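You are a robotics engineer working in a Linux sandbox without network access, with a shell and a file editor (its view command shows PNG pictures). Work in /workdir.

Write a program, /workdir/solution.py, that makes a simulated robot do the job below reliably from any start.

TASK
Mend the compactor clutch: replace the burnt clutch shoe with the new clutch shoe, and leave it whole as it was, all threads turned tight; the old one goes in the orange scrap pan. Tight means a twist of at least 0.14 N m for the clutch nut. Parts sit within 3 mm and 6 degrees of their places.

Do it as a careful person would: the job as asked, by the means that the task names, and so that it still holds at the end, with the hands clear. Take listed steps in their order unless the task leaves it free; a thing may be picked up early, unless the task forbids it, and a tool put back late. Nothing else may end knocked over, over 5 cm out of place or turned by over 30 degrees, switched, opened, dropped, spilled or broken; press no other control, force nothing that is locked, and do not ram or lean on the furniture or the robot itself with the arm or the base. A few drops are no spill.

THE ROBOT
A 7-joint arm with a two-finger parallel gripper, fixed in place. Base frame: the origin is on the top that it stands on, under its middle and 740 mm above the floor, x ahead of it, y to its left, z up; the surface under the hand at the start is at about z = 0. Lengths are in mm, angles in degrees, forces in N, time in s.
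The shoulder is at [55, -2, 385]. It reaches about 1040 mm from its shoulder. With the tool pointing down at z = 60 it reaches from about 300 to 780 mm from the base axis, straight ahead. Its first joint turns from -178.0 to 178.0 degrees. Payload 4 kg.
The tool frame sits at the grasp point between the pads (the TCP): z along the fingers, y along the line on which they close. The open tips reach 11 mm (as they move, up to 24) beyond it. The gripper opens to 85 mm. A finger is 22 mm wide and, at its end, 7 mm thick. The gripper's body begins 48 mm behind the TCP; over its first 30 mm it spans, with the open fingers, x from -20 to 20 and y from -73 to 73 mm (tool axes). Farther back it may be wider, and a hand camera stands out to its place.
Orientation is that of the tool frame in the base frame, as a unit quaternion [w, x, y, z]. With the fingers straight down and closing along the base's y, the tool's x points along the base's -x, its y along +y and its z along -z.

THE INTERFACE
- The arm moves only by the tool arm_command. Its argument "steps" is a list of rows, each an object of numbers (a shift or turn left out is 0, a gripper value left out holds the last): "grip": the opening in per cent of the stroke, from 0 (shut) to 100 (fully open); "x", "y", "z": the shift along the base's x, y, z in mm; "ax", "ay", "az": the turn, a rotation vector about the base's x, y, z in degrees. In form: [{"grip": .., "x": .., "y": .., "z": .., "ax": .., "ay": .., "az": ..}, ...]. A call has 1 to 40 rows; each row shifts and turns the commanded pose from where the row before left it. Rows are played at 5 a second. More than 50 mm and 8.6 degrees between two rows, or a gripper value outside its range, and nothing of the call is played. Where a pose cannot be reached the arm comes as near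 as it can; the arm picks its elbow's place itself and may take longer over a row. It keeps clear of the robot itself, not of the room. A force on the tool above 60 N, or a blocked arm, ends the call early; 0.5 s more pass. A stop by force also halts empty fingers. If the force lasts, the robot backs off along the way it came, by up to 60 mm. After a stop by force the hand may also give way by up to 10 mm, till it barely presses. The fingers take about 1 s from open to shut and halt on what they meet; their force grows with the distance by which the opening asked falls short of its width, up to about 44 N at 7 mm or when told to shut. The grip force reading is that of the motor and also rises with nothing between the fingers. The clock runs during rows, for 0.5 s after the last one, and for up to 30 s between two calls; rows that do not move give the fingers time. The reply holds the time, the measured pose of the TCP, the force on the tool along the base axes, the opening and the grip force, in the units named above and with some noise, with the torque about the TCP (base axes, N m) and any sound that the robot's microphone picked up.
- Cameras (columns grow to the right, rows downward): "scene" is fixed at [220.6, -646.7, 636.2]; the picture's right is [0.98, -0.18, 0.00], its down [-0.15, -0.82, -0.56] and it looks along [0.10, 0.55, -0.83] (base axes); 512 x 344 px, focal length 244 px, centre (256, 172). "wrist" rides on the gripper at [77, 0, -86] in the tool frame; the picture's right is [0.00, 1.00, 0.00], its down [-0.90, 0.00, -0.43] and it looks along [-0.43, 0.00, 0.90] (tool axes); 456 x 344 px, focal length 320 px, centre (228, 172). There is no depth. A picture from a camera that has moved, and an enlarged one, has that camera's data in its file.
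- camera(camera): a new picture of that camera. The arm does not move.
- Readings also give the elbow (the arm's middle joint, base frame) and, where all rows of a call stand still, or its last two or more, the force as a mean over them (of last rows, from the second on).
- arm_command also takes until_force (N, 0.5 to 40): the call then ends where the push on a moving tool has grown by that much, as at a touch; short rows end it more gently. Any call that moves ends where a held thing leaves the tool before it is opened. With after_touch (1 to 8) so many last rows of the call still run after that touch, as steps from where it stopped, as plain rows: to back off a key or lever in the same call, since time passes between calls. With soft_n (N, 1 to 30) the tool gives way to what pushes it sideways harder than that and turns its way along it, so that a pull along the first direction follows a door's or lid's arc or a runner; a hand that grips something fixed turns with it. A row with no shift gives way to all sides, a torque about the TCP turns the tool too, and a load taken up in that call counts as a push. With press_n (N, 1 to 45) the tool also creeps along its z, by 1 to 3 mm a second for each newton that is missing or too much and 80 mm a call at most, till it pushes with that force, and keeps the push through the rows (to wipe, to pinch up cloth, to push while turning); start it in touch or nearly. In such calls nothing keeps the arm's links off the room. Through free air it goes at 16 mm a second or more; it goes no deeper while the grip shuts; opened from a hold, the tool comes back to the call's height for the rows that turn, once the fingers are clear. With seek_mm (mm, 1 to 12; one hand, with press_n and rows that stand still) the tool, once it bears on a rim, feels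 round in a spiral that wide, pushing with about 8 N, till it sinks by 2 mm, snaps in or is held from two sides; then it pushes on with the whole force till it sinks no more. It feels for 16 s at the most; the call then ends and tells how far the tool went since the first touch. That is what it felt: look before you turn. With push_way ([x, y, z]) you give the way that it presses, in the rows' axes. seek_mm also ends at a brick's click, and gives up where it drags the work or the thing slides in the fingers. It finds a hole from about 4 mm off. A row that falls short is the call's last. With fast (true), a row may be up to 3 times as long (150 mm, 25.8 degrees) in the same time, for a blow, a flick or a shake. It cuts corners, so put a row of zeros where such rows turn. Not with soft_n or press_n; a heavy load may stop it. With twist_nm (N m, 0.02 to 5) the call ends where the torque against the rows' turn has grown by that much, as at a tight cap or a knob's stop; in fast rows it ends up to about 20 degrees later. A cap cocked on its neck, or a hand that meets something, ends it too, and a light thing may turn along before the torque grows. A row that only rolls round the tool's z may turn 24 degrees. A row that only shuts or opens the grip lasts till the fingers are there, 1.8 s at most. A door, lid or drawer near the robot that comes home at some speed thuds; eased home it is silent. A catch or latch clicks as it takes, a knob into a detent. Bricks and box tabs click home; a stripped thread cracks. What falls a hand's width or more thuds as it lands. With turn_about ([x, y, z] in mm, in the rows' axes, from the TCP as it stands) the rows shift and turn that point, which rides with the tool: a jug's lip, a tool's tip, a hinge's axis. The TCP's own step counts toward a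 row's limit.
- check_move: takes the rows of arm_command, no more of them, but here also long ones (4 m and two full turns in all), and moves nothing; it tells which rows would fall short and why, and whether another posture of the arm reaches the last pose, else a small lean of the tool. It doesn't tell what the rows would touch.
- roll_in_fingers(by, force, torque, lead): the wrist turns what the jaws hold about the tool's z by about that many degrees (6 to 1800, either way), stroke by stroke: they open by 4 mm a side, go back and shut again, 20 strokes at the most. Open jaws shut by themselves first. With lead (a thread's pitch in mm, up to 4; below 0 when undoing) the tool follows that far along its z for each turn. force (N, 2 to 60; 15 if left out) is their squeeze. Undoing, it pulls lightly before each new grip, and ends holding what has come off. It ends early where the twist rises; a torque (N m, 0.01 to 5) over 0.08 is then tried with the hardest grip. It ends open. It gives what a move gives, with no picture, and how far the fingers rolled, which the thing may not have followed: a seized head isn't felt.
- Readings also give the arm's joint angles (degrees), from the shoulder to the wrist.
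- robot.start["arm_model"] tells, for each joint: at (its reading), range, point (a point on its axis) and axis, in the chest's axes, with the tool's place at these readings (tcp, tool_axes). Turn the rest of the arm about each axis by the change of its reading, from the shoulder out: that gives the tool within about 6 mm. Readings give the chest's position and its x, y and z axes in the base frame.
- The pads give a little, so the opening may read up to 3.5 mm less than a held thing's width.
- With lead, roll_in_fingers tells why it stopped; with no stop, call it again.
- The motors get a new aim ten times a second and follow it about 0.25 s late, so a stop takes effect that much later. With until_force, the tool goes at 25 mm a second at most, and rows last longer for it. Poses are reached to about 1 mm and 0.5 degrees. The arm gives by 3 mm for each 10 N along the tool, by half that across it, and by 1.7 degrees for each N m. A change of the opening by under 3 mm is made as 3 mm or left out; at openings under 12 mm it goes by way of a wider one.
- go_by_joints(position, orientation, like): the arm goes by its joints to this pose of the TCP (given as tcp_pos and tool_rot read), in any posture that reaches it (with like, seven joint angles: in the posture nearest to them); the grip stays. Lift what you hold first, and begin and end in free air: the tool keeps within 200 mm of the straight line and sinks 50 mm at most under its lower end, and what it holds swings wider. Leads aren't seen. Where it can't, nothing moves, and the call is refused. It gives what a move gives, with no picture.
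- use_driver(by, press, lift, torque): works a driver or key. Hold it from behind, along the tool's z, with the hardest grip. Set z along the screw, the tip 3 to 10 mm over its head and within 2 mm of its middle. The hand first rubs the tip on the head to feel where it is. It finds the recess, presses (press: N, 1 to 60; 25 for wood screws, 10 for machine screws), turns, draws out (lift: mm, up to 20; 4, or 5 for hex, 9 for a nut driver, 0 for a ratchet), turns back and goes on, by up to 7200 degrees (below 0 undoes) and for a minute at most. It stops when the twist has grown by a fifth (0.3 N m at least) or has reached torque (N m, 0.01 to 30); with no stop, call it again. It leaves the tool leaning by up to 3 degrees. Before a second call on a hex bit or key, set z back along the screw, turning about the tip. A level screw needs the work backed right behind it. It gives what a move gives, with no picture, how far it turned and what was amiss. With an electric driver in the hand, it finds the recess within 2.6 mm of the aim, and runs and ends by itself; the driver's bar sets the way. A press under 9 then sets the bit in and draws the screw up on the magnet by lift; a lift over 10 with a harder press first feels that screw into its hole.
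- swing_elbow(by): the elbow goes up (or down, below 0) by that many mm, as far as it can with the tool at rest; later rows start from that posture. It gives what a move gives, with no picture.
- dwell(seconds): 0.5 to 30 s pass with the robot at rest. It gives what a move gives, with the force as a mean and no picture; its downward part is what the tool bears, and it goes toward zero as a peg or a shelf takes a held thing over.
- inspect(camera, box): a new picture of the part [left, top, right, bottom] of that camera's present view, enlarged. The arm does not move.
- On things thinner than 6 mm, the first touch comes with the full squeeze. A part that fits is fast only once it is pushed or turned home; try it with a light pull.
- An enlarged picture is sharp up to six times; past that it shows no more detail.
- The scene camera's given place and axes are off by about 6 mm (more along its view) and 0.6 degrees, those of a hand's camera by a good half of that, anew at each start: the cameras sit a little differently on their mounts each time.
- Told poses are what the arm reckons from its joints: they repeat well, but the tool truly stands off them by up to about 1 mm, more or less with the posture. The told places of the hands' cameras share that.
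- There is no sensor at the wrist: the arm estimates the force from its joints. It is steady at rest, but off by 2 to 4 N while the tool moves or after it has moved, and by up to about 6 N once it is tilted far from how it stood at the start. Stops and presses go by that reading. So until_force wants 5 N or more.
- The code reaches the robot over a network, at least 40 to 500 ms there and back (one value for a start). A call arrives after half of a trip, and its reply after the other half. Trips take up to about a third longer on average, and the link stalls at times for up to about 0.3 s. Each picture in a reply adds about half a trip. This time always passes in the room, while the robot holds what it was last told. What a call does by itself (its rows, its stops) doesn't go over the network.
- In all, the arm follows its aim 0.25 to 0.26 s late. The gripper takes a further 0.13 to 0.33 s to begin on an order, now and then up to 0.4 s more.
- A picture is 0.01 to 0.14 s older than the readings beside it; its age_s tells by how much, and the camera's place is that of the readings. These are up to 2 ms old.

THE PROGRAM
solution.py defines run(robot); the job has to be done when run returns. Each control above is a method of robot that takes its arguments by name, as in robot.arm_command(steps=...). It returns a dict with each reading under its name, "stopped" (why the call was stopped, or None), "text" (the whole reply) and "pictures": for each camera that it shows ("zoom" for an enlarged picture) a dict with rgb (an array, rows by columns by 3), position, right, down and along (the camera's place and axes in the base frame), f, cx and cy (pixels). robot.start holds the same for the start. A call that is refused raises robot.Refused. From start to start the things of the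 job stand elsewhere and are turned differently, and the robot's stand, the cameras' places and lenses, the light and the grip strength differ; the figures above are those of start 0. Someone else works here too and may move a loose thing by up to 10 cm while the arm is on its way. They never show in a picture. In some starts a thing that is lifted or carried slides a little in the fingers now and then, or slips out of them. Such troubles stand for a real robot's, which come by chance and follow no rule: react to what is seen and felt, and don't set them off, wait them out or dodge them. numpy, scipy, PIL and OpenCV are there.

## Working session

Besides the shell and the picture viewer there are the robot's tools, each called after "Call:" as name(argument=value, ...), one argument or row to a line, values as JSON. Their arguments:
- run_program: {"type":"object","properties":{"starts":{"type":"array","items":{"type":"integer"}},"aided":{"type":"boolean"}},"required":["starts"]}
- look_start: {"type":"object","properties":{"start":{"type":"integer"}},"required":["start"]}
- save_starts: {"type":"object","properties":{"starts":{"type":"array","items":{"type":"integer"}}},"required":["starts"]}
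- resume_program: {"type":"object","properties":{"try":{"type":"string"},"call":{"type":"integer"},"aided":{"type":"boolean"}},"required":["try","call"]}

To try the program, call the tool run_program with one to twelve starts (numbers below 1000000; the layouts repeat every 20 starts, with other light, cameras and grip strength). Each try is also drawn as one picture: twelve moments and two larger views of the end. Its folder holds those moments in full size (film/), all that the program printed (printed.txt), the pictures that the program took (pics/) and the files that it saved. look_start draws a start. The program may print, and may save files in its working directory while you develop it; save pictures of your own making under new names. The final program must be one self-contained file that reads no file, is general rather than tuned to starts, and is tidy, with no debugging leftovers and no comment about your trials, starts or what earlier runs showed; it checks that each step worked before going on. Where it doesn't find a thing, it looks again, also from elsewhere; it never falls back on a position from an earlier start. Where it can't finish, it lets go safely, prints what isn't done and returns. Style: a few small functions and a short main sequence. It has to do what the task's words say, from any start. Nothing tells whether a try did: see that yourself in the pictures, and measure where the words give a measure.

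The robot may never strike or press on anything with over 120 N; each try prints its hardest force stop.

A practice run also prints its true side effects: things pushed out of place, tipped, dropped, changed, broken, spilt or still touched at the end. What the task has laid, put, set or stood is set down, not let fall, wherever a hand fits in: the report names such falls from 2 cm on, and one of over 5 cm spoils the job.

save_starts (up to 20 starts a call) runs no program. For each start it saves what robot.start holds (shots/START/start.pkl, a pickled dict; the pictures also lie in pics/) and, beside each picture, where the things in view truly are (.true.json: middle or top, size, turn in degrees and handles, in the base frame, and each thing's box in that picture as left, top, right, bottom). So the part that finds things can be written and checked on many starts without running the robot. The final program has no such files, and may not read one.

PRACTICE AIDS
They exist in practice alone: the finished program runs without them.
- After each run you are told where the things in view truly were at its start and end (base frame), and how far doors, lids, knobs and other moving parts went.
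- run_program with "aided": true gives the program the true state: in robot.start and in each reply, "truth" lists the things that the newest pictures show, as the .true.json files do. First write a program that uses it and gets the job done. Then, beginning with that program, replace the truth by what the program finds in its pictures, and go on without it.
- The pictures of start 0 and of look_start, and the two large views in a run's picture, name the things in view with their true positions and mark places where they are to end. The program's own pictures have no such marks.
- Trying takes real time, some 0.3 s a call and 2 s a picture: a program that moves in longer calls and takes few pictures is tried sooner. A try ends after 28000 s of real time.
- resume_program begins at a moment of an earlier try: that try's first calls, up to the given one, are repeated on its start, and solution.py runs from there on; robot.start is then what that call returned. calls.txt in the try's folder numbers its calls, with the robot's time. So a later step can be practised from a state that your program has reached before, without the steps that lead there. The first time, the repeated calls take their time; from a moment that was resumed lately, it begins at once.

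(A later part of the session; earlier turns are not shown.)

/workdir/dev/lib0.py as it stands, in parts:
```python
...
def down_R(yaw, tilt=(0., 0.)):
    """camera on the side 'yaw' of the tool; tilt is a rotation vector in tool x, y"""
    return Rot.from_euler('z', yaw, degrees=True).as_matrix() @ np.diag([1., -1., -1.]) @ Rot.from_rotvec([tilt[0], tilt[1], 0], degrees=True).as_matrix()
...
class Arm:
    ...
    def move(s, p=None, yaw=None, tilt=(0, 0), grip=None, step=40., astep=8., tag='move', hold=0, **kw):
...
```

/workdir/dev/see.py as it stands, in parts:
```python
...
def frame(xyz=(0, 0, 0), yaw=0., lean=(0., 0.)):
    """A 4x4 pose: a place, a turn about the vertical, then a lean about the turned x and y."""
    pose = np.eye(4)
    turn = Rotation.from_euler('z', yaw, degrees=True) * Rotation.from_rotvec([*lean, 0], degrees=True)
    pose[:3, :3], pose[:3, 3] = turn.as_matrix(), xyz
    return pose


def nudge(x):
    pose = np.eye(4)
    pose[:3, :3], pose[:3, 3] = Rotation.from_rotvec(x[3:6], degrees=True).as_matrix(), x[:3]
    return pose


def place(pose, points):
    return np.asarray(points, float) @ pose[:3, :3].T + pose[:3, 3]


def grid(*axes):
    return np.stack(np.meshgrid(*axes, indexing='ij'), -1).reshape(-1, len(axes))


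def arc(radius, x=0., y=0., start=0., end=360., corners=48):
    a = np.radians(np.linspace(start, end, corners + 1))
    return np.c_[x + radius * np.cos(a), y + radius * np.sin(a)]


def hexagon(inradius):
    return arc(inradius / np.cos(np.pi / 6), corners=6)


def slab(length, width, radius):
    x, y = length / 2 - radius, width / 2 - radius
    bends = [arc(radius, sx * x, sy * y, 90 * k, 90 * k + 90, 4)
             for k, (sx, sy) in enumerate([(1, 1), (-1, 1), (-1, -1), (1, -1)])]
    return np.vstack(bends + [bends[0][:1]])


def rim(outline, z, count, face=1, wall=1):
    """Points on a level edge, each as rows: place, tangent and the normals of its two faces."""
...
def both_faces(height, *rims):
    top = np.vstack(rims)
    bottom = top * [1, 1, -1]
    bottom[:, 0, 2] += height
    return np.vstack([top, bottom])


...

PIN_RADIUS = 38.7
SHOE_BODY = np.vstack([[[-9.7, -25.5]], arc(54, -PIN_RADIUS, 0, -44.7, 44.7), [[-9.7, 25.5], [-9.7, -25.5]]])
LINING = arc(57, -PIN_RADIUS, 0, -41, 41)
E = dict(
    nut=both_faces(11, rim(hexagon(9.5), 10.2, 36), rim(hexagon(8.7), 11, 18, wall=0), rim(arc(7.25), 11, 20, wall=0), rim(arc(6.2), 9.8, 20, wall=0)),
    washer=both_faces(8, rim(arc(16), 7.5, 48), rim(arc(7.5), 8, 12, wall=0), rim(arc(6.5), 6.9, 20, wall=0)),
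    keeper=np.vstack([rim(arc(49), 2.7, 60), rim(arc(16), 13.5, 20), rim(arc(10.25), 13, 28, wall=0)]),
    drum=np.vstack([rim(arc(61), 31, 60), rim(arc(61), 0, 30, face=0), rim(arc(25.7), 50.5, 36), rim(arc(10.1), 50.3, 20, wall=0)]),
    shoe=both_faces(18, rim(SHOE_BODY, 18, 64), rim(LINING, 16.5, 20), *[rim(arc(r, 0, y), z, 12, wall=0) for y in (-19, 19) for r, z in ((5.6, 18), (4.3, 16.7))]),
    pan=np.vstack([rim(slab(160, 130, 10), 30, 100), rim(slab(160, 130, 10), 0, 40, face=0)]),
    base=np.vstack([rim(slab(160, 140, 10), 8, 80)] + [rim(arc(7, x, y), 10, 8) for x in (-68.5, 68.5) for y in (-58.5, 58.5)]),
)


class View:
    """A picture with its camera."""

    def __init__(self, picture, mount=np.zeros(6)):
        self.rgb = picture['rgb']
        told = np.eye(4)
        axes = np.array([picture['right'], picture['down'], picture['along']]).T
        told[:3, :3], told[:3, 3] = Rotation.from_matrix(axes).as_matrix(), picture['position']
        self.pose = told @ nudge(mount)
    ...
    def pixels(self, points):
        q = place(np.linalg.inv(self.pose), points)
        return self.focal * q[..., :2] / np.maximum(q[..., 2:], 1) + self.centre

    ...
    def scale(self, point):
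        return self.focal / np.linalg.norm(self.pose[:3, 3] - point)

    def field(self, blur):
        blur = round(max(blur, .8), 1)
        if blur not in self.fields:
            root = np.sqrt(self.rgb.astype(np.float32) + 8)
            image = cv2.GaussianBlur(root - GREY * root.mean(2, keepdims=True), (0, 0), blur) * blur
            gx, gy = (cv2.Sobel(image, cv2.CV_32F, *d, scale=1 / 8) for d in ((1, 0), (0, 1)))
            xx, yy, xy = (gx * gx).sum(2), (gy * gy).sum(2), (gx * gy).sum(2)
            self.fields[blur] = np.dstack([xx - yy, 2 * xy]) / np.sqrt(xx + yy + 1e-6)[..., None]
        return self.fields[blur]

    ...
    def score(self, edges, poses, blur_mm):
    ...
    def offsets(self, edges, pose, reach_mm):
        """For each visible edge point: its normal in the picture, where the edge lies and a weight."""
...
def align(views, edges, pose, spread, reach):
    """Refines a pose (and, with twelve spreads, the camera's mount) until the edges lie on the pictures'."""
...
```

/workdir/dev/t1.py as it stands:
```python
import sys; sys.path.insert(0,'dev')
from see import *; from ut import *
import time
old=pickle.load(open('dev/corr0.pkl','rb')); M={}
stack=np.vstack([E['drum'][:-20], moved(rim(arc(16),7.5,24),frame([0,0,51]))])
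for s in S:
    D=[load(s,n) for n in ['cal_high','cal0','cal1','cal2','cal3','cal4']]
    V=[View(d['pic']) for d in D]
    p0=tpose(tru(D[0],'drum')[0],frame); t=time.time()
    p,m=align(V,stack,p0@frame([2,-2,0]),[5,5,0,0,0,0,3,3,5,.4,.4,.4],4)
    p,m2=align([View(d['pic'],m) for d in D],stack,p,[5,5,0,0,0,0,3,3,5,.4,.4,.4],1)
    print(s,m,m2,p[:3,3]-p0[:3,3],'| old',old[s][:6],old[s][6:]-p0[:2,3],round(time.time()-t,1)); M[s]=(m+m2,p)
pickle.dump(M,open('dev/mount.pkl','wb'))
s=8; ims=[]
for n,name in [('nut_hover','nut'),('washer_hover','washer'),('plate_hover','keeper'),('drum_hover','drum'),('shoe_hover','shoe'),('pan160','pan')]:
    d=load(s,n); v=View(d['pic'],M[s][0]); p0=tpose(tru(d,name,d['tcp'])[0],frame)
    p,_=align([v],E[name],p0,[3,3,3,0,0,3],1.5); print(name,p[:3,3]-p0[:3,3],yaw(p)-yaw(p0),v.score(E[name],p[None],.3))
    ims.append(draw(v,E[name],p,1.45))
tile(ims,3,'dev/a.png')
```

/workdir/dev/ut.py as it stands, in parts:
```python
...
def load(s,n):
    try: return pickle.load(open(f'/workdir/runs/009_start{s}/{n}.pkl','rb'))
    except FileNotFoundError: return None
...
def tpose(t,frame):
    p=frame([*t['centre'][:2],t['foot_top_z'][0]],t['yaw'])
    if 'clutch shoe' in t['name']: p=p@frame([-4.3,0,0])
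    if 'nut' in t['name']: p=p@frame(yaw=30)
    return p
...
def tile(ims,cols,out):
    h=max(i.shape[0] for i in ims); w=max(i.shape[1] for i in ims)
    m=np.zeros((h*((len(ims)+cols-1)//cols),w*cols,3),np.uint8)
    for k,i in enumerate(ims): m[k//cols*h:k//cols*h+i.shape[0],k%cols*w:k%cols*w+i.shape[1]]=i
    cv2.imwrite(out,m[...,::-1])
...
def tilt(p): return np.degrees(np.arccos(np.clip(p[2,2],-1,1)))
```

View /workdir/dev/a.png

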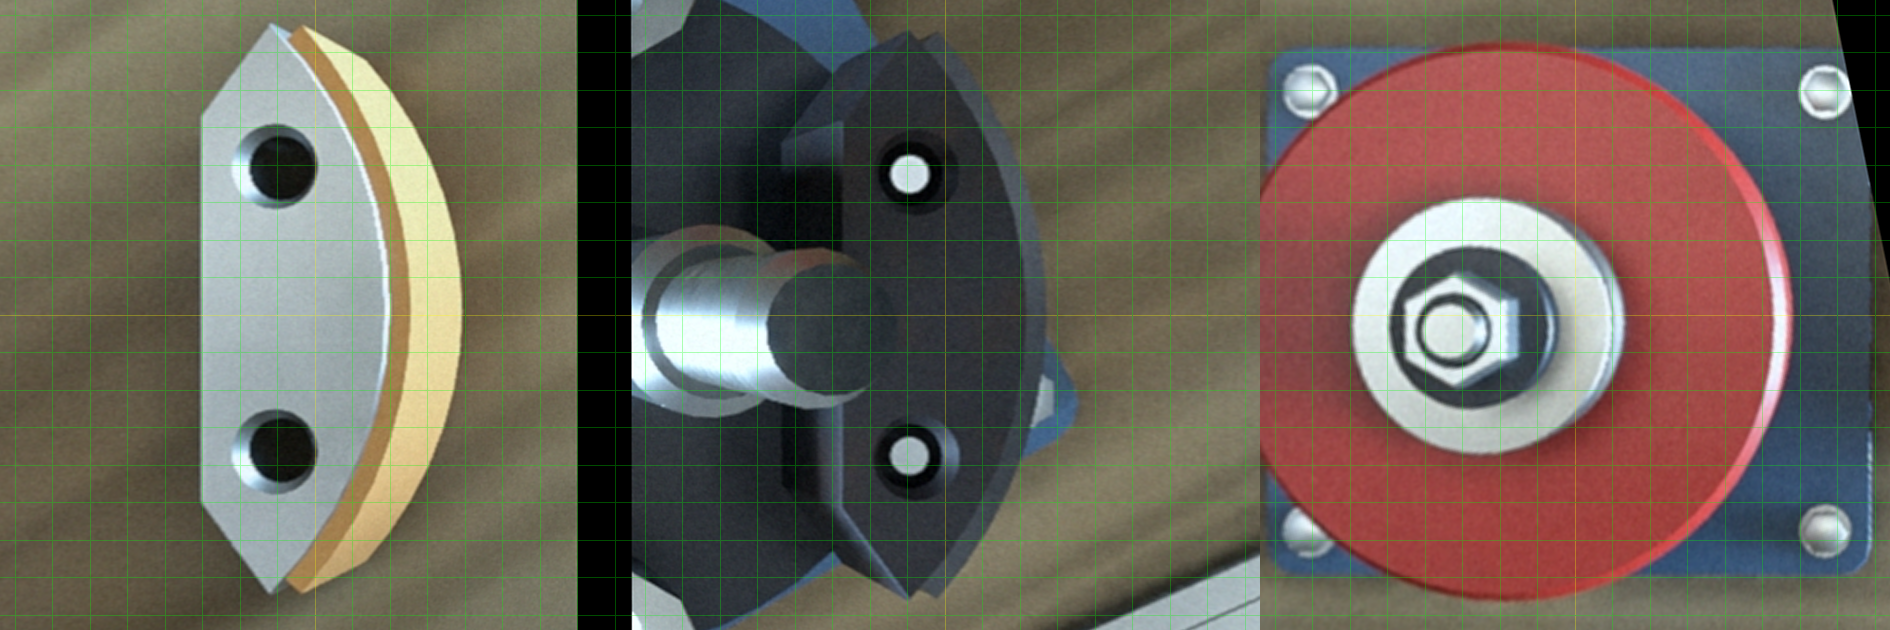

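```bash
cd /workdir; sed -i 's/blur = round(max(blur, .8), 1)/blur = round(max(float(blur), .8), 1)/' dev/see.py; python dev/t1.py
```

```text
3 [ 0.46 -0.86  4.18 -0.2   0.01  0.06] [ 0.12 -0.31  0.01 -0.07 -0.04  0.05] [0.89 1.21 0.  ] | old [ 0.22 -0.34  5.71 -0.05  0.07  0.03] [0.85 1.24] 1.0
5 [ 2.1   1.24  6.66 -0.4  -0.01  0.04] [ 0.14 -0.16  0.01 -0.05 -0.04  0.07] [-0.14 -0.9   0.  ] | old [ 1.92  1.99  8.25 -0.18  0.04  0.01] [-0.01 -0.94] 0.9
8 [-0.78  0.57 -3.75 -0.19 -0.09  0.05] [ 0.08 -0.48 -0.06 -0.11 -0.03  0.05] [-0.86  0.99  0.  ] | old [-0.95  1.09 -2.23 -0.04 -0.03 -0.01] [-0.79  0.95] 0.9
10 [-1.55 -0.53 -1.19 -0.33 -0.26 -0.04] [ 0.09 -0.58 -0.05 -0.14 -0.03  0.03] [-1.35  0.47  0.  ] | old [-1.59 -0.33  0.36 -0.25 -0.25 -0.06] [-1.31  0.4 ] 0.9
14 [ 1.21 -2.1   6.04 -0.24 -0.06 -0.03] [ 0.12 -0.42 -0.01 -0.1  -0.04  0.02] [-1.1  -0.73  0.  ] | old [ 1.1  -1.88  7.54 -0.16 -0.03 -0.02] [-1.13 -0.67] 0.8
18 [-0.54  2.13 -8.41  0.07 -0.18  0.02] [ 0.18 -0.06 -0.07 -0.01 -0.05  0.06] [-1.18  0.97  0.  ] | old [-0.52  2.67 -6.8   0.23 -0.2  -0.  ] [-1.16  1.03] 0.9
19 [ 1.91 -0.03  4.01 -0.38 -0.07 -0.03] [ 0.16 -0.48  0.   -0.13 -0.05  0.03] [-0.99  1.09  0.  ] | old [ 1.85  0.6   5.61 -0.19 -0.06 -0.03] [-0.93  1.  ] 0.9
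nut [-0.06  1.58  0.97] 0.057228716092367904 [0.99]
washer [0.34 0.6  1.72] -0.002055955378864917 [0.95]
keeper [-0.21  1.18  0.43] 0.005868864485584754 [0.86]
drum [-0.78  0.9  -0.01] 0.39104395820926646 [0.9]
shoe [-0.87  1.63  0.54] 0.15077072646923284 [0.76]
pan [-1.04 -1.3  -3.46] -0.3875829826341268 [1.]
```

View /workdir/dev/a.png

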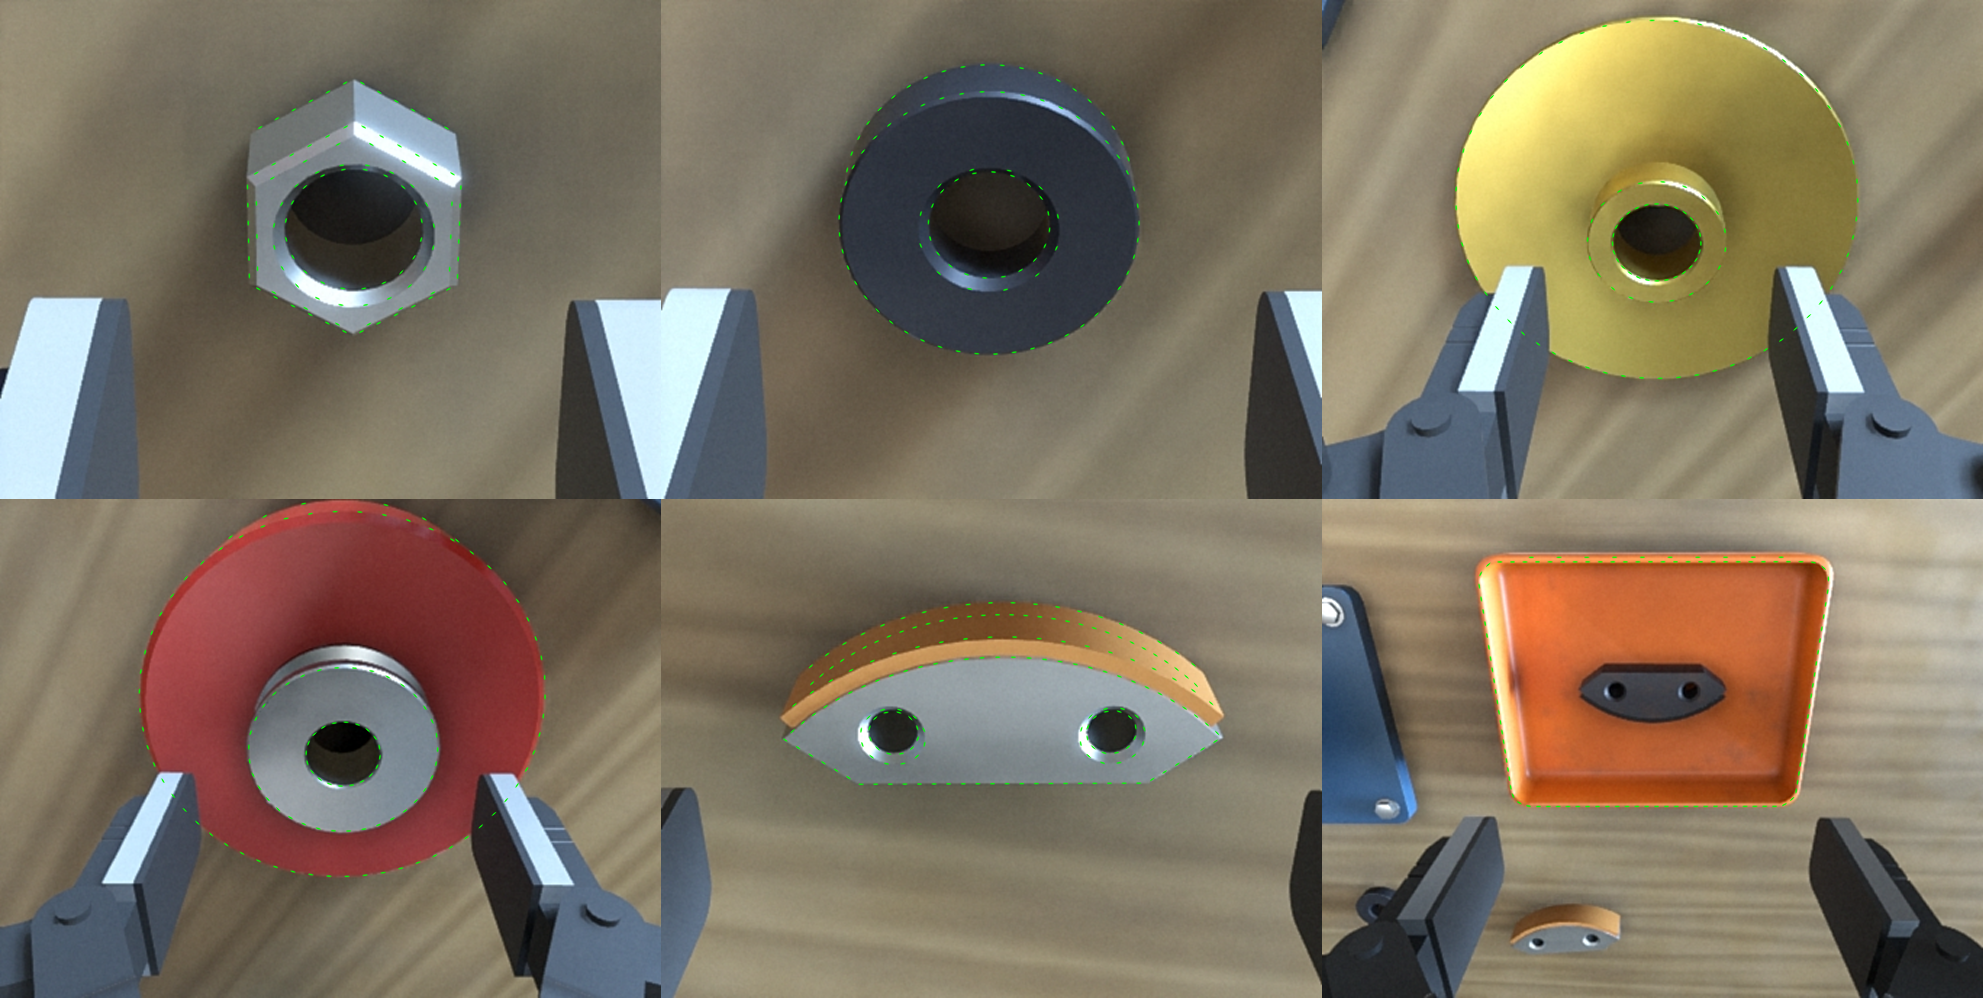

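```bash
cd /workdir; cat > dev/t2.py <<'E'
import sys; sys.path.insert(0,'dev')
from see import *; from ut import *
M=pickle.load(open('dev/mount.pkl','rb'))
D0=dict(
 nut=[9.5,10.2,8.7,11,7.25,6.2,9.8,0.8],
 washer=[16,7.4,15.4,7.5,6.5,6.9,.5],
 keeper=[49,2.7,16,13.4,15.4,10.25,13,11],
 drum=[61,31,58,33.5,26,50,25.2,10.1,50.3,.5],
 shoe=[-9.7,25.5,54,44.7,57,17,41,5.6,4.3,16.7,19,38.7,1.0])
def model(n,d):
    if n=='nut': return np.vstack([rim(hexagon(d[0]),d[1],36),rim(hexagon(d[2]),d[3],24,wall=0),rim(arc(d[4]),d[3],20,wall=0),rim(arc(d[5]),d[6],20,wall=0),rim(hexagon(d[0]),d[7],36,face=0)])
    if n=='washer': return np.vstack([rim(arc(d[0]),d[1],48),rim(arc(d[2]),8,24,face=0),rim(arc(d[3]),8,20,wall=0),rim(arc(d[4]),d[5],20,wall=0),rim(arc(d[0]),d[6],48,face=0)])
    if n=='keeper': return np.vstack([rim(arc(d[0]),d[1],60),rim(arc(d[2]),d[3],24),rim(arc(d[4]),14,20,face=0),rim(arc(d[5]),d[6],28,wall=0),rim(arc(d[7]),14,20,wall=0)])
    if n in('drum','stack'):
        e=[rim(arc(d[0]),d[1],60),rim(arc(d[2]),d[3],40,face=0),rim(arc(d[4]),d[5],36),rim(arc(d[6]),51,24,face=0)]
        return np.vstack(e+[rim(arc(d[7]),d[8],20,wall=0)]) if n=='drum' else np.vstack(e+[rim(arc(16),58.4,24)])
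    if n=='shoe':
        body=np.vstack([[[d[0],-d[1]]],arc(d[2],-d[11],0,-d[3],d[3]),[[d[0],d[1]],[d[0],-d[1]]]]); lin=arc(d[4],-d[11],0,-d[6],d[6])
        return np.vstack([rim(body,18,64),rim(lin,d[5],24),rim(lin,d[12],24,face=0)]+[rim(arc(r,0,y),z,12,wall=0) for y in(-d[10],d[10]) for r,z in((d[7],18),(d[8],d[9]))])
obs=[]
Z=dict(nut=104,washer=96,drum=45,keeper=62)
for s in S:
    for n in ['cal_high','cal0','cal1','cal2','cal3','cal4']:
        obs.append(dict(s=s,d=load(s,n),n='stack',p=M[s][1].copy(),key=(s,'c')))
    for name,f in [('nut','nut'),('washer','washer'),('keeper','plate'),('drum','drum'),('shoe','shoe')]:
        for k in ('at','hover'):
            d=load(s,f+'_'+k)
            if d is None: continue
            t=tru(d,name,d['tcp'])[0]
            if np.linalg.norm(np.array(t['centre'][:2])-d['tcp'][:2])>10 or t['tilt']>2: continue
            p=tpose(t,frame); p[:2,3]+=(M[s][1][:2,3]-tru(load(s,'cal0'),'drum')[0]['centre'][:2])
            p,_=align([View(d['pic'],M[s][0])],model(name,D0[name]),p,[3,3,0,0,0,3],1.5)
            obs.append(dict(s=s,d=d,n=name,p=p,key=(s,name)))
idx={};N=0;sig=[]
def add(k,sg):
    global N
    if k not in idx: idx[k]=np.arange(N,N+len(sg)); N+=len(sg); sig.extend(sg)
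P0={}
for o in obs:
    add(o['s'],[5,5,8,.4,.4,.4]); dn='drum' if o['n']=='stack' else o['n']; o['dn']=dn
    add(dn,[.5]*len(D0[dn])); add(o['key'],[2,2,.2,1e-3,1e-3,2]); P0.setdefault(o['key'],o['p']); o['v']=View(o['d']['pic'])
sig=np.array(sig); x=np.zeros(N)
for s in S: x[idx[s]]=M[s][0]
for r in [.6,.5,.4,.3,.25,.2,.2,.15,.15,.15]:
    A=np.diag(1/sig**2); b=-x/sig**2; R=[]
    for o in obs:
        ii=np.r_[idx[o['s']],idx[o['key']],idx[o['dn']]]; v=o['v']
        def f(y): return v.pose@np.linalg.inv(v.pose@nudge(y[:6]))@P0[o['key']]@nudge(y[6:12]), model(o['n'],np.array(D0[o['dn']])+y[12:])
        y=x[ii]; p,e=f(y); n,t,w=v.offsets(e,p,r)
        def miss(y):
            p,e=f(y); return ((t-v.pixels(place(p,e[:,0])))*n).sum(1)
        m=miss(y); J=np.array([(m-miss(y+1e-3*d))/1e-3 for d in np.eye(len(y))])
        w=.3*w/(1+w*m*m); A[np.ix_(ii,ii)]+=J*w@J.T; b[ii]+=J*w@m; R.append(np.median(abs(m[w>0]))/v.scale(p[:3,3]))
    x+=np.linalg.solve(A,b); print(r,np.mean(R))
for s in S: print(s,x[idx[s]],[ (k[1],round(x[idx[k]][2],2)) for k in idx if isinstance(k,tuple) and k[0]==s])
for n in D0: print(n,np.array(D0[n])+x[idx[n]])
pickle.dump({s:(x[idx[s]],P0[(s,'c')]@nudge(x[idx[(s,'c')]])) for s in S},open('dev/mount2.pkl','wb'))
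E
time python dev/t2.py
```

```text
0.6 0.1487895906879251
0.5 0.09482612144127636
0.4 0.07818082433835635
0.3 0.06976046785699862
0.25 0.06514305309870794
0.2 0.061663514149829665
0.2 0.060539453296539064
0.15 0.05711992902966616
0.15 0.05694875980048869
0.15 0.056424691836171624
3 [ 0.25 -0.82  5.11 -0.16  0.06  0.06] [('c', np.float64(0.05)), ('nut', np.float64(0.08)), ('washer', np.float64(-0.05)), ('keeper', np.float64(-0.02)), ('drum', np.float64(-0.02)), ('shoe', np.float64(-0.04))]
5 [ 2.22  1.58  7.73 -0.28 -0.05  0.07] [('c', np.float64(-0.01)), ('nut', np.float64(-0.05)), ('washer', np.float64(0.09)), ('keeper', np.float64(-0.04)), ('drum', np.float64(0.01))]
8 [-0.6   0.79 -2.82 -0.1  -0.14  0.06] [('c', np.float64(0.01)), ('nut', np.float64(-0.03)), ('washer', np.float64(-0.03)), ('keeper', np.float64(-0.02)), ('drum', np.float64(0.03)), ('shoe', np.float64(0.04))]
10 [-1.61 -0.92 -0.25 -0.4  -0.24 -0.05] [('c', np.float64(0.01)), ('nut', np.float64(-0.01)), ('washer', np.float64(-0.04)), ('keeper', np.float64(-0.01)), ('drum', np.float64(-0.06)), ('shoe', np.float64(0.11))]
14 [ 0.83 -2.31  7.15 -0.26  0.04 -0.04] [('c', np.float64(-0.04)), ('nut', np.float64(0.01)), ('washer', np.float64(0.06)), ('keeper', np.float64(-0.0)), ('drum', np.float64(-0.03)), ('shoe', np.float64(0.02))]
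18 [-0.5   2.33 -7.42  0.15 -0.2  -0.01] [('c', np.float64(-0.01)), ('nut', np.float64(0.07)), ('washer', np.float64(0.03)), ('keeper', np.float64(-0.01)), ('drum', np.float64(-0.07)), ('shoe', np.float64(-0.03))]
19 [ 1.82  0.35  5.06 -0.24 -0.05  0.04] [('c', np.float64(-0.03)), ('nut', np.float64(-0.05)), ('washer', np.float64(0.08)), ('keeper', np.float64(0.03)), ('drum', np.float64(0.02)), ('shoe', np.float64(-0.06))]
nut [ 9.54  9.96  8.79 11.09  7.25  6.24  9.89  1.03]
washer [15.91  7.88 15.72  7.49  6.6   6.62 -0.11]
keeper [48.69  2.99 15.76 13.47 15.56 10.05 13.67 10.15]
drum [60.66 30.66 58.2  33.36 26.08 50.19 25.92 10.02 50.23  0.5 ]
shoe [-9.84 25.7  53.95 45.03 56.74 17.45 40.98  5.67  4.35 16.32 19.09 38.7   0.57]
real	0m25.541s
user	0m25.009s
sys	0m0.673s
```

```bash
cd /workdir; cat > dev/t3.py <<'E'
import sys; sys.path.insert(0,'dev')
from see import *; from ut import *
M=pickle.load(open('dev/mount2.pkl','rb'))
def ring3(r,z,n=24): return np.c_[arc(r,corners=n)[:-1],np.full(n,z)]
PR=dict(nut=ring3(8.3,10),washer=ring3(12,6),keeper=ring3(33,2),drum=ring3(45,32),shoe=np.array([[x,y,16] for x in(-6,0,6) for y in (-28,-10,-5,0,5,10,28) if not (abs(y)>20 and x)]),pan=np.c_[slab(130,100,10),np.full(21,4)])
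PR['burnt']=PR['shoe']; PR['lining']=np.c_[arc(55.4,-38.7,0,-35,35,14),np.full(15,17.3)]; PR['blining']=PR['lining']
out={}
for s in S:
  for n in 'survey0 survey1 survey2 survey3 later0 later1 later2 later3 nut_160 nut_hover washer_160 washer_hover washer_at washer_held plate_hover plate_160 plate_held drum_hover shoe_160 shoe_hover shoe_at shoe_held burnt_hover burnt_held pan160 hub hub2'.split():
    d=load(s,n)
    if d is None: continue
    v=View(d['pic'],M[s][0]); off=M[s][1][:2,3]-tru(load(s,'cal0'),'drum')[0]['centre'][:2]
    med=np.median(v.rgb.max(2))
    for name in PR:
        for t in tru(d,dict(lining='shoe',blining='burnt').get(name,name)):
            if name in('shoe','lining','burnt','blining','keeper') and t['foot_top_z'][0] in (44,62) and n[:3] in('sur','nut','was','dru','pla'): continue
            p=tpose(t,frame); p[:2,3]+=off; uv=v.pixels(place(p,PR[name])).round().astype(int)
            if (uv<0).any() or (uv>=v.size).any(): continue
            if v.focal<400 and (uv[:,1]>215).any(): continue
            c=np.median(v.rgb[uv[:,1],uv[:,0]],0).astype(np.float32); h,sa,va=cv2.cvtColor(c[None,None],cv2.COLOR_RGB2HSV)[0,0]
            out.setdefault(name,[]).append(((h+60)%360-60,sa,va,va/med,np.log(c[0]/c[2])))
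for k,a in out.items():
    a=np.array(a); print(k,len(a)); 
    for q,l in zip(np.percentile(a,[0,2,10,50,90,98,100],axis=0).T,'hue sat val rel warm'.split()): print('   ',l,q)
ims=[]
for s in S:
  for n in ['later0','later1','later3']:
    d=load(s,n); v=View(d['pic'],M[s][0]); L=np.log(cv2.GaussianBlur(v.rgb,(0,0),1.).astype(np.float32)+4)
    a=L[...,0]-L[...,2]; b=L[...,1]-(L[...,0]+L[...,2])/2
    im=cv2.applyColorMap(np.clip((a+.3)/1.6*255,0,255).astype(np.uint8),cv2.COLORMAP_TURBO)[...,::-1]
    ims+=[cv2.resize(v.rgb,None,fx=.66,fy=.66),cv2.resize(im,None,fx=.66,fy=.66)]
tile(ims,6,'dev/a.png')
E
python dev/t3.py
```

```text
nut 54
    hue [ 31.5   36.78  39.18 109.   202.46 208.86 210.  ]
    sat [0.   0.03 0.04 0.07 0.12 0.16 0.16]
    val [ 95.5  107.83 131.1  180.5  234.25 255.   255.  ]
    rel [0.95 0.96 1.13 1.43 1.73 1.95 2.07]
    warm [-0.18 -0.16 -0.12  0.01  0.09  0.14  0.18]
washer 70
    hue [-60.   -41.    12.   210.43 228.26 267.72 270.  ]
    sat [0.   0.01 0.03 0.11 0.26 0.31 0.33]
    val [ 40.5   45.57  48.5   64.    84.8  113.58 128.  ]
    rel [0.37 0.38 0.43 0.56 0.77 0.94 1.27]
    warm [-0.41 -0.37 -0.3  -0.12  0.05  0.09  0.1 ]
drum 24
    hue [-6.06 -3.69  1.13  3.83  5.49  5.81  5.89]
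    sat [0.41 0.43 0.53 0.62 0.68 0.73 0.73]
    val [122.   123.38 136.9  161.5  184.45 207.47 221.5 ]
    rel [1.03 1.06 1.19 1.29 1.45 1.51 1.53]
    warm [0.45 0.53 0.74 0.96 1.14 1.3  1.32]
shoe 148
    hue [  0.    32.23  38.67 106.25 197.14 210.   240.  ]
    sat [0.   0.   0.04 0.09 0.15 0.18 0.23]
    val [ 26.    73.74 127.9  193.5  246.6  255.   255.  ]
    rel [0.33 0.8  1.13 1.6  2.   2.5  3.07]
    warm [-0.26 -0.19 -0.11  0.    0.15  0.18  0.21]
lining 134
    hue [-60.    22.99  26.35  29.58  34.09  47.32 240.  ]
    sat [0.03 0.12 0.27 0.5  0.63 0.69 0.69]
    val [ 40.    50.3  118.3  170.5  213.   230.34 241.  ]
    rel [0.4  0.57 1.23 1.45 1.72 1.92 2.22]
    warm [-0.05  0.11  0.32  0.69  1.01  1.16  1.18]
keeper 26
    hue [41.44 41.71 42.36 48.93 51.45 58.85 61.77]
    sat [0.41 0.46 0.52 0.58 0.66 0.67 0.68]
    val [109.   114.25 131.75 168.5  248.25 251.75 254.5 ]
    rel [0.95 0.99 1.08 1.43 1.87 1.97 1.97]
    warm [0.51 0.61 0.74 0.88 1.07 1.1  1.13]
burnt 37
    hue [-30.   -8.4   6.  204.  227.  240.  240. ]
    sat [0.   0.02 0.05 0.11 0.18 0.21 0.24]
    val [ 38.    40.88  46.    63.    76.   108.24 114.  ]
    rel [0.4  0.41 0.44 0.52 0.92 1.14 1.15]
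    warm [-0.27 -0.24 -0.2  -0.06  0.13  0.15  0.15]
blining 36
    hue [  0.     3.23   8.49  34.64 214.9  226.   240.  ]
    sat [0.03 0.03 0.06 0.15 0.29 0.36 0.37]
    val [ 26.   26.   32.   54.   85.5 118.6 120. ]
    rel [0.22 0.22 0.29 0.49 0.84 1.04 1.09]
    warm [-0.26 -0.22 -0.18  0.11  0.35  0.45  0.47]
pan 15
    hue [17.48 17.53 17.97 19.66 21.59 22.   22.14]
    sat [0.64 0.64 0.66 0.72 0.81 0.82 0.82]
    val [137.   138.4  142.4  165.   193.8  199.88 201.  ]
    rel [1.17 1.18 1.21 1.24 1.38 1.44 1.45]
    warm [1.01 1.03 1.09 1.27 1.65 1.7  1.7 ]
```

View /workdir/dev/a.png

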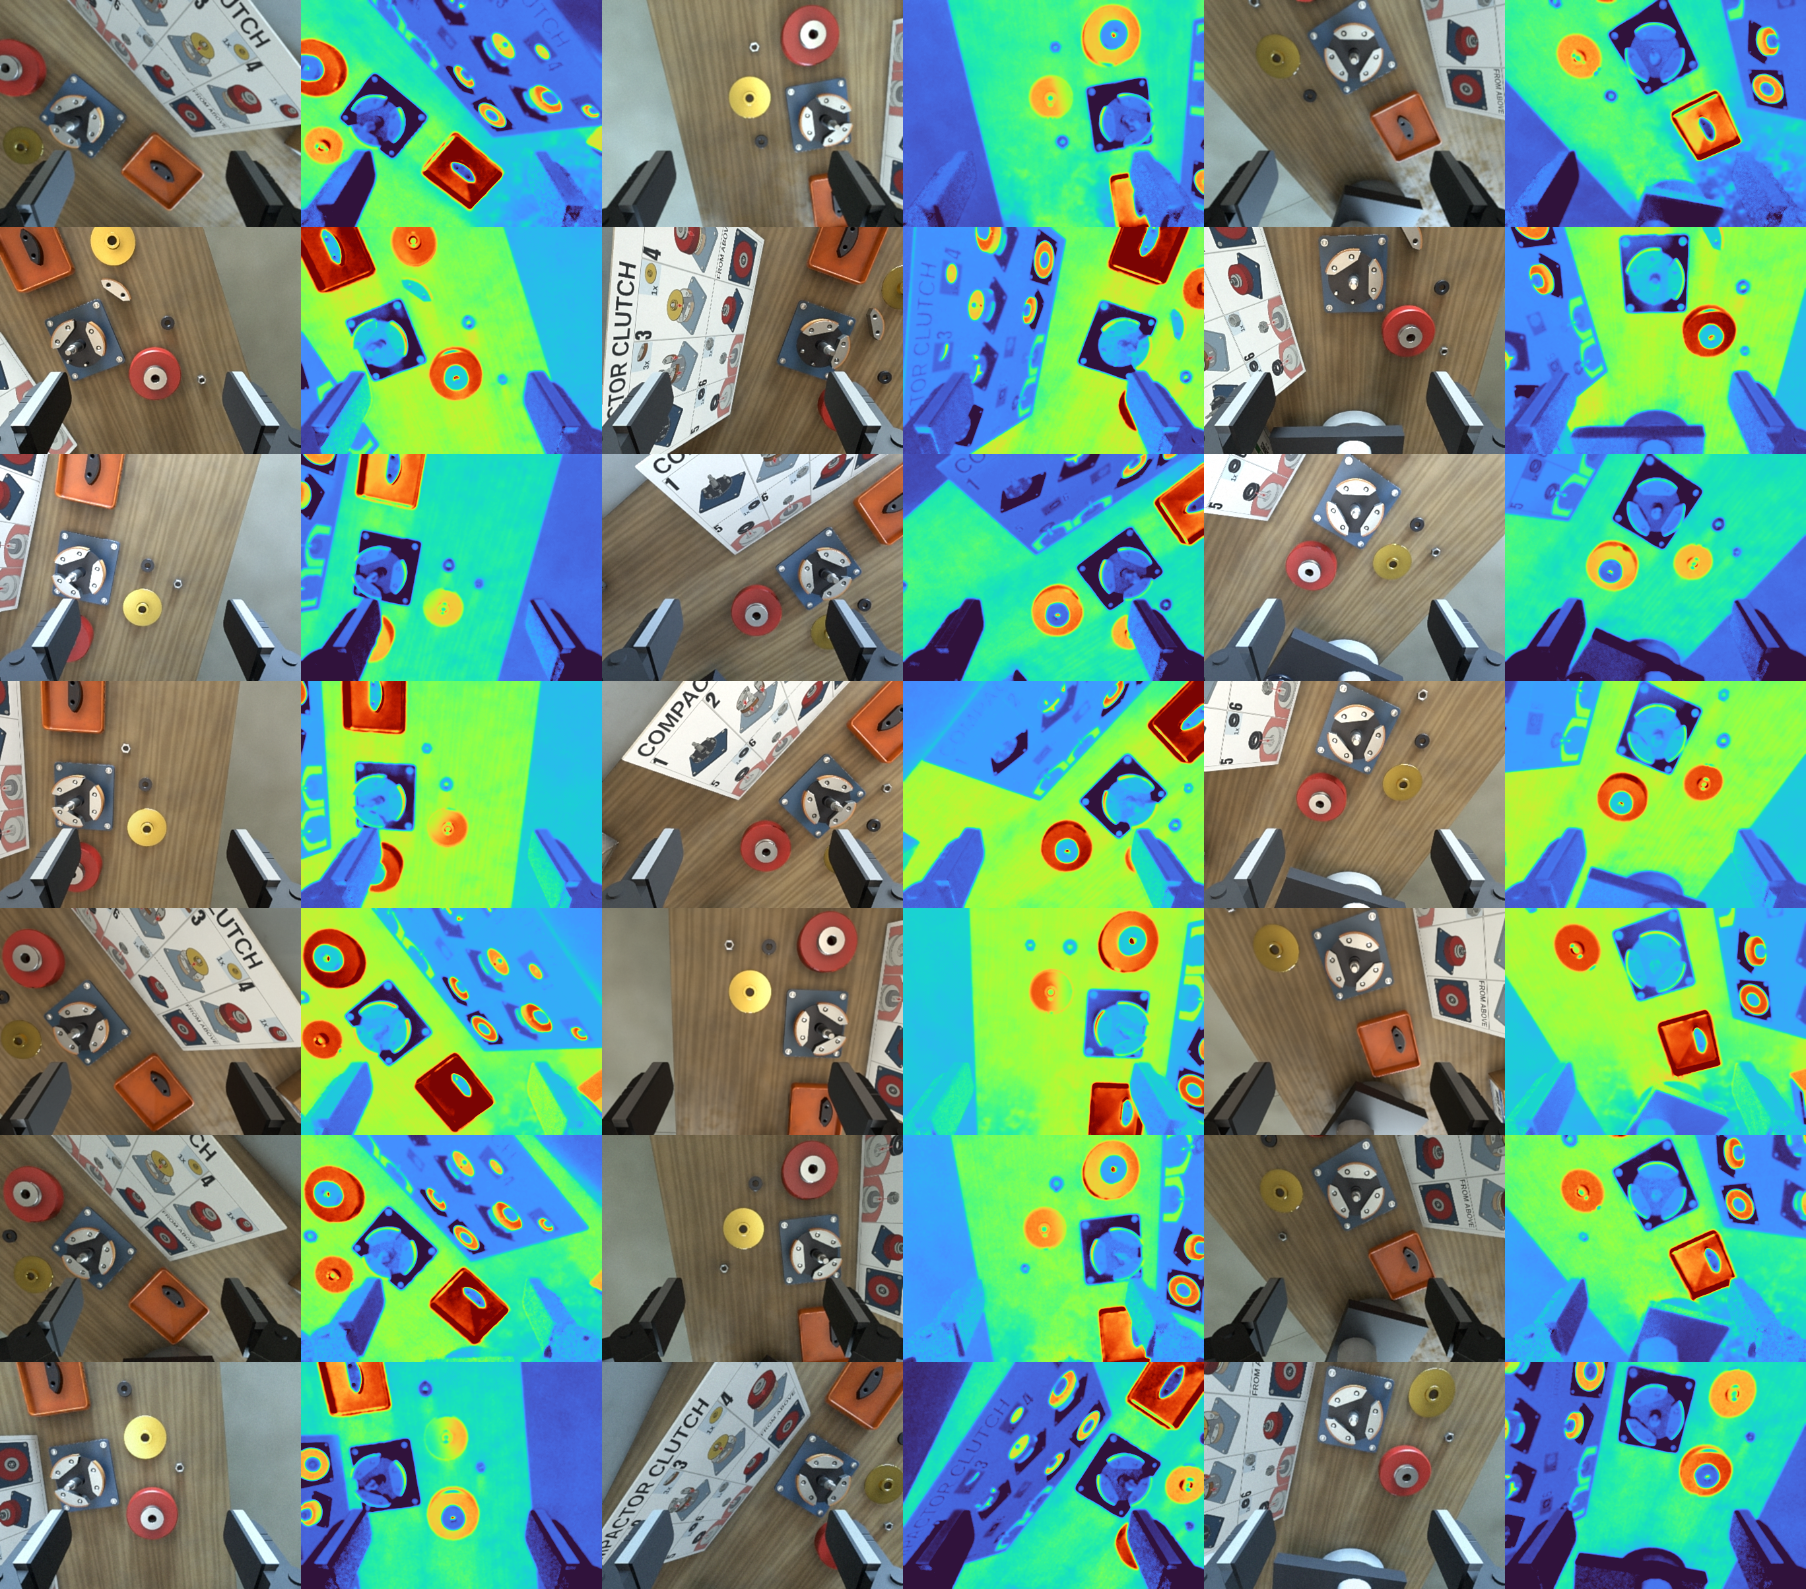

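```bash
cd /workdir; python - <<'E'
import re
s=open('dev/see.py').read()
a=s.index('PIN_RADIUS = '); b=s.index('class View')
s=s[:a]+'''PIN_RADIUS = 38.7
SHOE_BODY = np.vstack([[[-9.8, -25.7]], arc(54, -PIN_RADIUS, 0, -45, 45), [[-9.8, 25.7], [-9.8, -25.7]]])
LINING = arc(56.7, -PIN_RADIUS, 0, -41, 41)
E = dict(
    nut=both_faces(11, rim(hexagon(9.5), 10, 36), rim(hexagon(8.75), 11, 18, wall=0), rim(arc(7.25), 11, 18, wall=0), rim(arc(6.25), 9.9, 18, wall=0)),
    washer=both_faces(8, rim(arc(15.9), 7.9, 48), rim(arc(7.5), 8, 12, wall=0), rim(arc(6.6), 6.6, 16, wall=0)),
    keeper=np.vstack([rim(arc(48.7), 3, 60), rim(arc(15.7), 13.6, 20), rim(arc(10.1), 13.7, 24, wall=0)]),
    drum=np.vstack([rim(arc(60.7), 30.7, 60), rim(arc(58.2), 33.4, 24, face=0), rim(arc(26), 50.3, 40), rim(arc(10), 50.2, 16, wall=0)]),
    shoe=both_faces(18, rim(SHOE_BODY[[-3,-2,-1,0,1]], 18, 32), rim(SHOE_BODY[1:-2], 18, 20, wall=0), rim(LINING, 17.5, 24), *[rim(arc(r, 0, y), z, 10, wall=0) for y in (-19, 19) for r, z in ((5.7, 18), (4.35, 16.3))]),
    pan=np.vstack([rim(slab(160, 130, 10), 29, 100)]),
    base=np.vstack([rim(slab(160, 140, 10), 8, 80)] + [rim(arc(7, x, y), 10, 8) for x in (-68.5, 68.5) for y in (-58.5, 58.5)]),
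)
E['burnt'] = E['shoe']


'''+s[b:]
s=s.replace("SHOE_BODY[[-3,-2,-1,0,1]]","SHOE_BODY[[-3,-2,0,1]]")
open('dev/see.py','w').write(s)
E
cat > dev/t4.py <<'E'
import sys; sys.path.insert(0,'dev')
import see
from see import *; from ut import *
M=pickle.load(open('dev/mount2.pkl','rb'))
PER=dict(nut=60,shoe=360,burnt=360,pan=180)
def local(v,name,g,win=4,step=1.,spread=(3,3,3,3,3,3)):
    r=np.arange(-win,win+.1,step); yw=[-6,-3,0,3,6] if name in PER else [0]
    H=np.array([g@nudge(np.array([x,y,0,0,0,a])) for x,y,a in grid(r,r,yw)])
    p=H[v.score(E[name],H,step*.7).argmax()]
    return align([v],E[name],p,[*spread[:5],spread[5]*(name in PER)],step)[0]
cases=[(n,f+'_'+k,None) for n,f in [('nut','nut'),('washer','washer'),('keeper','plate'),('drum','drum')] for k in ('on','held','held2','at','hover')]+[('shoe','shoe_'+k,None) for k in ('hover','at','held')]+[('burnt','burnt_hover',None),('burnt','burnt_held',None),('pan','pan160',None),('pan','pan145',None),('pan','pan70',None)]
cases+=[('burnt','pins_hover','burnt_hover'),('washer','drum_on','washer_on'),('nut','washer_on','nut_on'),('keeper','hub','plate_on'),('drum','plate_on','drum_on'),('washer','plate_hover','washer_hover'),('nut','washer_hover','nut_hover'),('washer','nut_hover','washer_hover')]
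FS=[(.4,.12,.3),(.4,.3,.3),(.4,.3,.15),(.7,.15,.3)]
rng=np.random.default_rng(0)
for name,f,src in cases:
    R=[];Q=[]
    for s in S:
        d=load(s,f)
        if d is None: continue
        ds=load(s,src) if src else d
        t=tru(ds,name,ds['tcp'])
        if not t or (name!='pan' and np.linalg.norm(np.array(t[0]['centre'][:2])-ds['tcp'][:2])>10): continue
        p0=tpose(t[0],frame); p0[:2,3]+=M[s][1][:2,3]-tru(load(s,'cal0'),'drum')[0]['centre'][:2]
        if src and 'hover' in src and name!='burnt': p0[:2,3]=d['tcp'][:2]
        see.GREY,see.FAINT=.4,.3
        v=View(d['pic'],M[s][0]); p=local(v,name,p0@frame([*rng.uniform(-3,3,2),0],rng.uniform(-4,4)*(name in PER)))
        e=p[:3,3]-p0[:3,3]; R.append([np.hypot(*e[:2]),abs(e[2]),tilt(p),abs((yaw(p)-yaw(p0)+30)%60-30)]); q=[]
        for see.GREY,see.FAINT,b in FS: v.fields={}; q.append(v.score(E[name],p[None],b)[0])
        Q.append(q)
    if R: print('%-7s %-13s'%(name,f),'FALSE' if src else '     ',len(R),'max xy,z,tilt,yaw',np.max(R,0),'score',np.max(Q,0) if src else np.min(Q,0))
E
time python dev/t4.py
```

```text
nut     nut_on              7 max xy,z,tilt,yaw [0.4  0.38 1.47 1.93] score [0.94 0.89 0.83 0.91]
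nut     nut_held            7 max xy,z,tilt,yaw [0.93 0.4  1.06 2.23] score [0.86 0.83 0.8  0.85]
nut     nut_held2           7 max xy,z,tilt,yaw [1.21 0.31 1.08 1.16] score [0.9  0.82 0.78 0.87]
nut     nut_at              7 max xy,z,tilt,yaw [1.27 0.53 0.69 1.64] score [0.95 0.92 0.91 0.95]
nut     nut_hover           7 max xy,z,tilt,yaw [1.16 0.35 1.08 0.88] score [0.96 0.89 0.86 0.93]
washer  washer_on           7 max xy,z,tilt,yaw [0.8  0.72 2.05 0.01] score [0.79 0.7  0.66 0.71]
washer  washer_held         7 max xy,z,tilt,yaw [1.02 0.76 1.48 0.01] score [0.88 0.83 0.79 0.86]
washer  washer_held2        7 max xy,z,tilt,yaw [1.15 1.09 1.76 0.01] score [0.83 0.69 0.63 0.77]
washer  washer_at           7 max xy,z,tilt,yaw [1.1  0.72 1.49 0.01] score [0.93 0.81 0.72 0.88]
washer  washer_hover        7 max xy,z,tilt,yaw [1.34 0.96 1.67 0.01] score [0.97 0.86 0.75 0.92]
keeper  plate_on            7 max xy,z,tilt,yaw [0.6  0.95 0.76 0.  ] score [0.77 0.75 0.74 0.78]
keeper  plate_held          7 max xy,z,tilt,yaw [1.43 0.73 0.5  0.  ] score [0.75 0.71 0.71 0.75]
keeper  plate_held2         7 max xy,z,tilt,yaw [1.17 0.45 0.5  0.  ] score [0.76 0.73 0.72 0.75]
keeper  plate_at            7 max xy,z,tilt,yaw [1.37 0.25 0.36 0.  ] score [0.75 0.7  0.69 0.74]
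keeper  plate_hover         7 max xy,z,tilt,yaw [1.08 0.5  0.54 0.  ] score [0.82 0.76 0.76 0.78]
drum    drum_on             7 max xy,z,tilt,yaw [0.4  0.14 0.39 0.  ] score [0.89 0.88 0.88 0.89]
drum    drum_held           7 max xy,z,tilt,yaw [0.68 0.42 0.76 0.  ] score [0.83 0.79 0.79 0.81]
drum    drum_held2          7 max xy,z,tilt,yaw [0.96 0.58 0.95 0.  ] score [0.84 0.79 0.79 0.83]
drum    drum_at             7 max xy,z,tilt,yaw [0.63 0.41 0.73 0.  ] score [0.86 0.83 0.83 0.85]
drum    drum_hover          7 max xy,z,tilt,yaw [0.84 0.51 0.47 0.  ] score [0.88 0.85 0.85 0.88]
shoe    shoe_hover          6 max xy,z,tilt,yaw [0.99 0.44 0.35 0.53] score [0.97 0.92 0.89 0.94]
shoe    shoe_at             6 max xy,z,tilt,yaw [1.19 0.34 0.32 0.68] score [0.96 0.88 0.85 0.92]
shoe    shoe_held           6 max xy,z,tilt,yaw [1.18 0.57 0.87 0.61] score [0.9  0.87 0.85 0.87]
burnt   burnt_hover         7 max xy,z,tilt,yaw [0.83 0.27 1.15 0.31] score [0.78 0.67 0.62 0.69]
burnt   burnt_held          7 max xy,z,tilt,yaw [0.72 0.44 1.02 0.37] score [0.87 0.8  0.77 0.84]
pan     pan160              7 max xy,z,tilt,yaw [1.44 2.83 2.53 1.07] score [1.   0.94 0.94 0.98]
pan     pan145              7 max xy,z,tilt,yaw [3.24 2.79 1.14 0.68] score [0.67 0.61 0.61 0.63]
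pan     pan70               7 max xy,z,tilt,yaw [1.92 1.2  1.37 1.72] score [0.67 0.56 0.56 0.6 ]
burnt   pins_hover    FALSE 7 max xy,z,tilt,yaw [ 5.74  1.11  2.18 11.22] score [0.27 0.19 0.16 0.21]
washer  drum_on       FALSE 7 max xy,z,tilt,yaw [6.13 1.26 1.22 0.  ] score [0.4  0.34 0.34 0.36]
nut     washer_on     FALSE 7 max xy,z,tilt,yaw [4.08 2.16 2.6  9.21] score [0.45 0.39 0.31 0.4 ]
keeper  hub           FALSE 7 max xy,z,tilt,yaw [7.33 2.52 3.34 0.02] score [0.34 0.29 0.29 0.32]
drum    plate_on      FALSE 7 max xy,z,tilt,yaw [6.08 1.63 1.7  0.01] score [0.22 0.19 0.19 0.21]
washer  plate_hover   FALSE 7 max xy,z,tilt,yaw [3.5  3.18 5.57 0.12] score [0.62 0.47 0.47 0.56]
nut     washer_hover  FALSE 7 max xy,z,tilt,yaw [5.47 1.92 4.77 7.97] score [0.47 0.39 0.28 0.42]
washer  nut_hover     FALSE 7 max xy,z,tilt,yaw [3.86 2.02 2.13 0.02] score [0.46 0.36 0.31 0.36]
real	0m48.558s
user	0m44.039s
sys	0m4.497s
```

```bash
cd /workdir; (cat dev/lib0.py; cat <<'E'
import sys
def run(robot):
    sys.stdout = open('log.txt', 'w', buffering=1)
    a = Arm(robot)
    a.move([480, 0, 400], 0)
    def chk(p, yaw, tilt=(0,0), full=False):
        rows=[]
        n=6
        R0=down_R(a.yaw); ys=np.linspace(a.yaw,yaw,n+1); ts=np.linspace((0,0),tilt,n+1)
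        for k in range(n):
            d=(np.array([p[0],p[1],160])-a.p)/n
            rows.append(dict(zip(['x','y','z','ax','ay','az'],map(float,np.r_[d,Rot.from_matrix(down_R(ys[k+1],ts[k+1])@down_R(ys[k],ts[k]).T).as_rotvec(degrees=True)]))))
        rows.append({'z':p[2]-160})
        r=robot.check_move(steps=rows)
        print(p,yaw,tilt,{k:v for k,v in r.items() if k!='pictures'} if full else r['text'][:330])
    chk([500,0,20],0,full=True); chk([200,0,20],0,full=True); chk([500,0,20],200,full=True)
    for x in (240,260,280,300,320):
        for yaw in (0,90,165): chk([x,0,20],yaw)
    for x in (760,780,800,820): chk([x,0,20],0); 
    for x in (700,740,780): chk([x,0,180],0)
    for y in (170,175,180,190): chk([500,0,20],y); chk([500,0,20],-y)
    for t in (-55,-40,40,55):
        for y in (0,90): chk([500,0,30],y,(0,t))
E
) > solution.py
```

```text
(no output)
```

Call:
run_program(
  starts=[5],
  aided=true,
)

```text
start 5: the program ran to its end; ended at 9 s after 42 calls; force stops 0; side effects: none; picture: runs/010_start5/film.png
truly, at the start (base frame, mm): clutch shoe middle [562.0, -172.0, 9.0], turned -55.0 degrees; clutch drum middle [500.0, -10.0, 71.0], turned 0.0 degrees; thick clutch washer middle [500.0, -10.0, 100.0], turned 0.0 degrees; orange scrap pan top [730.0, 10.0, 4.0], turned 0.0 degrees
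truly, at the end (base frame, mm): clutch shoe middle [562.0, -172.0, 9.0], turned -55.0 degrees; clutch drum middle [500.0, -10.0, 71.0], turned 0.0 degrees; thick clutch washer middle [500.0, -10.0, 100.0], turned 0.0 degrees; clutch nut middle [500.0, -10.0, 109.0], turned 0.0 degrees; orange scrap pan top [730.0, 10.0, 4.0], turned 0.0 degrees; clutch leaflet middle [453.0, 248.0, 133.0], turned 7.0 degrees
```

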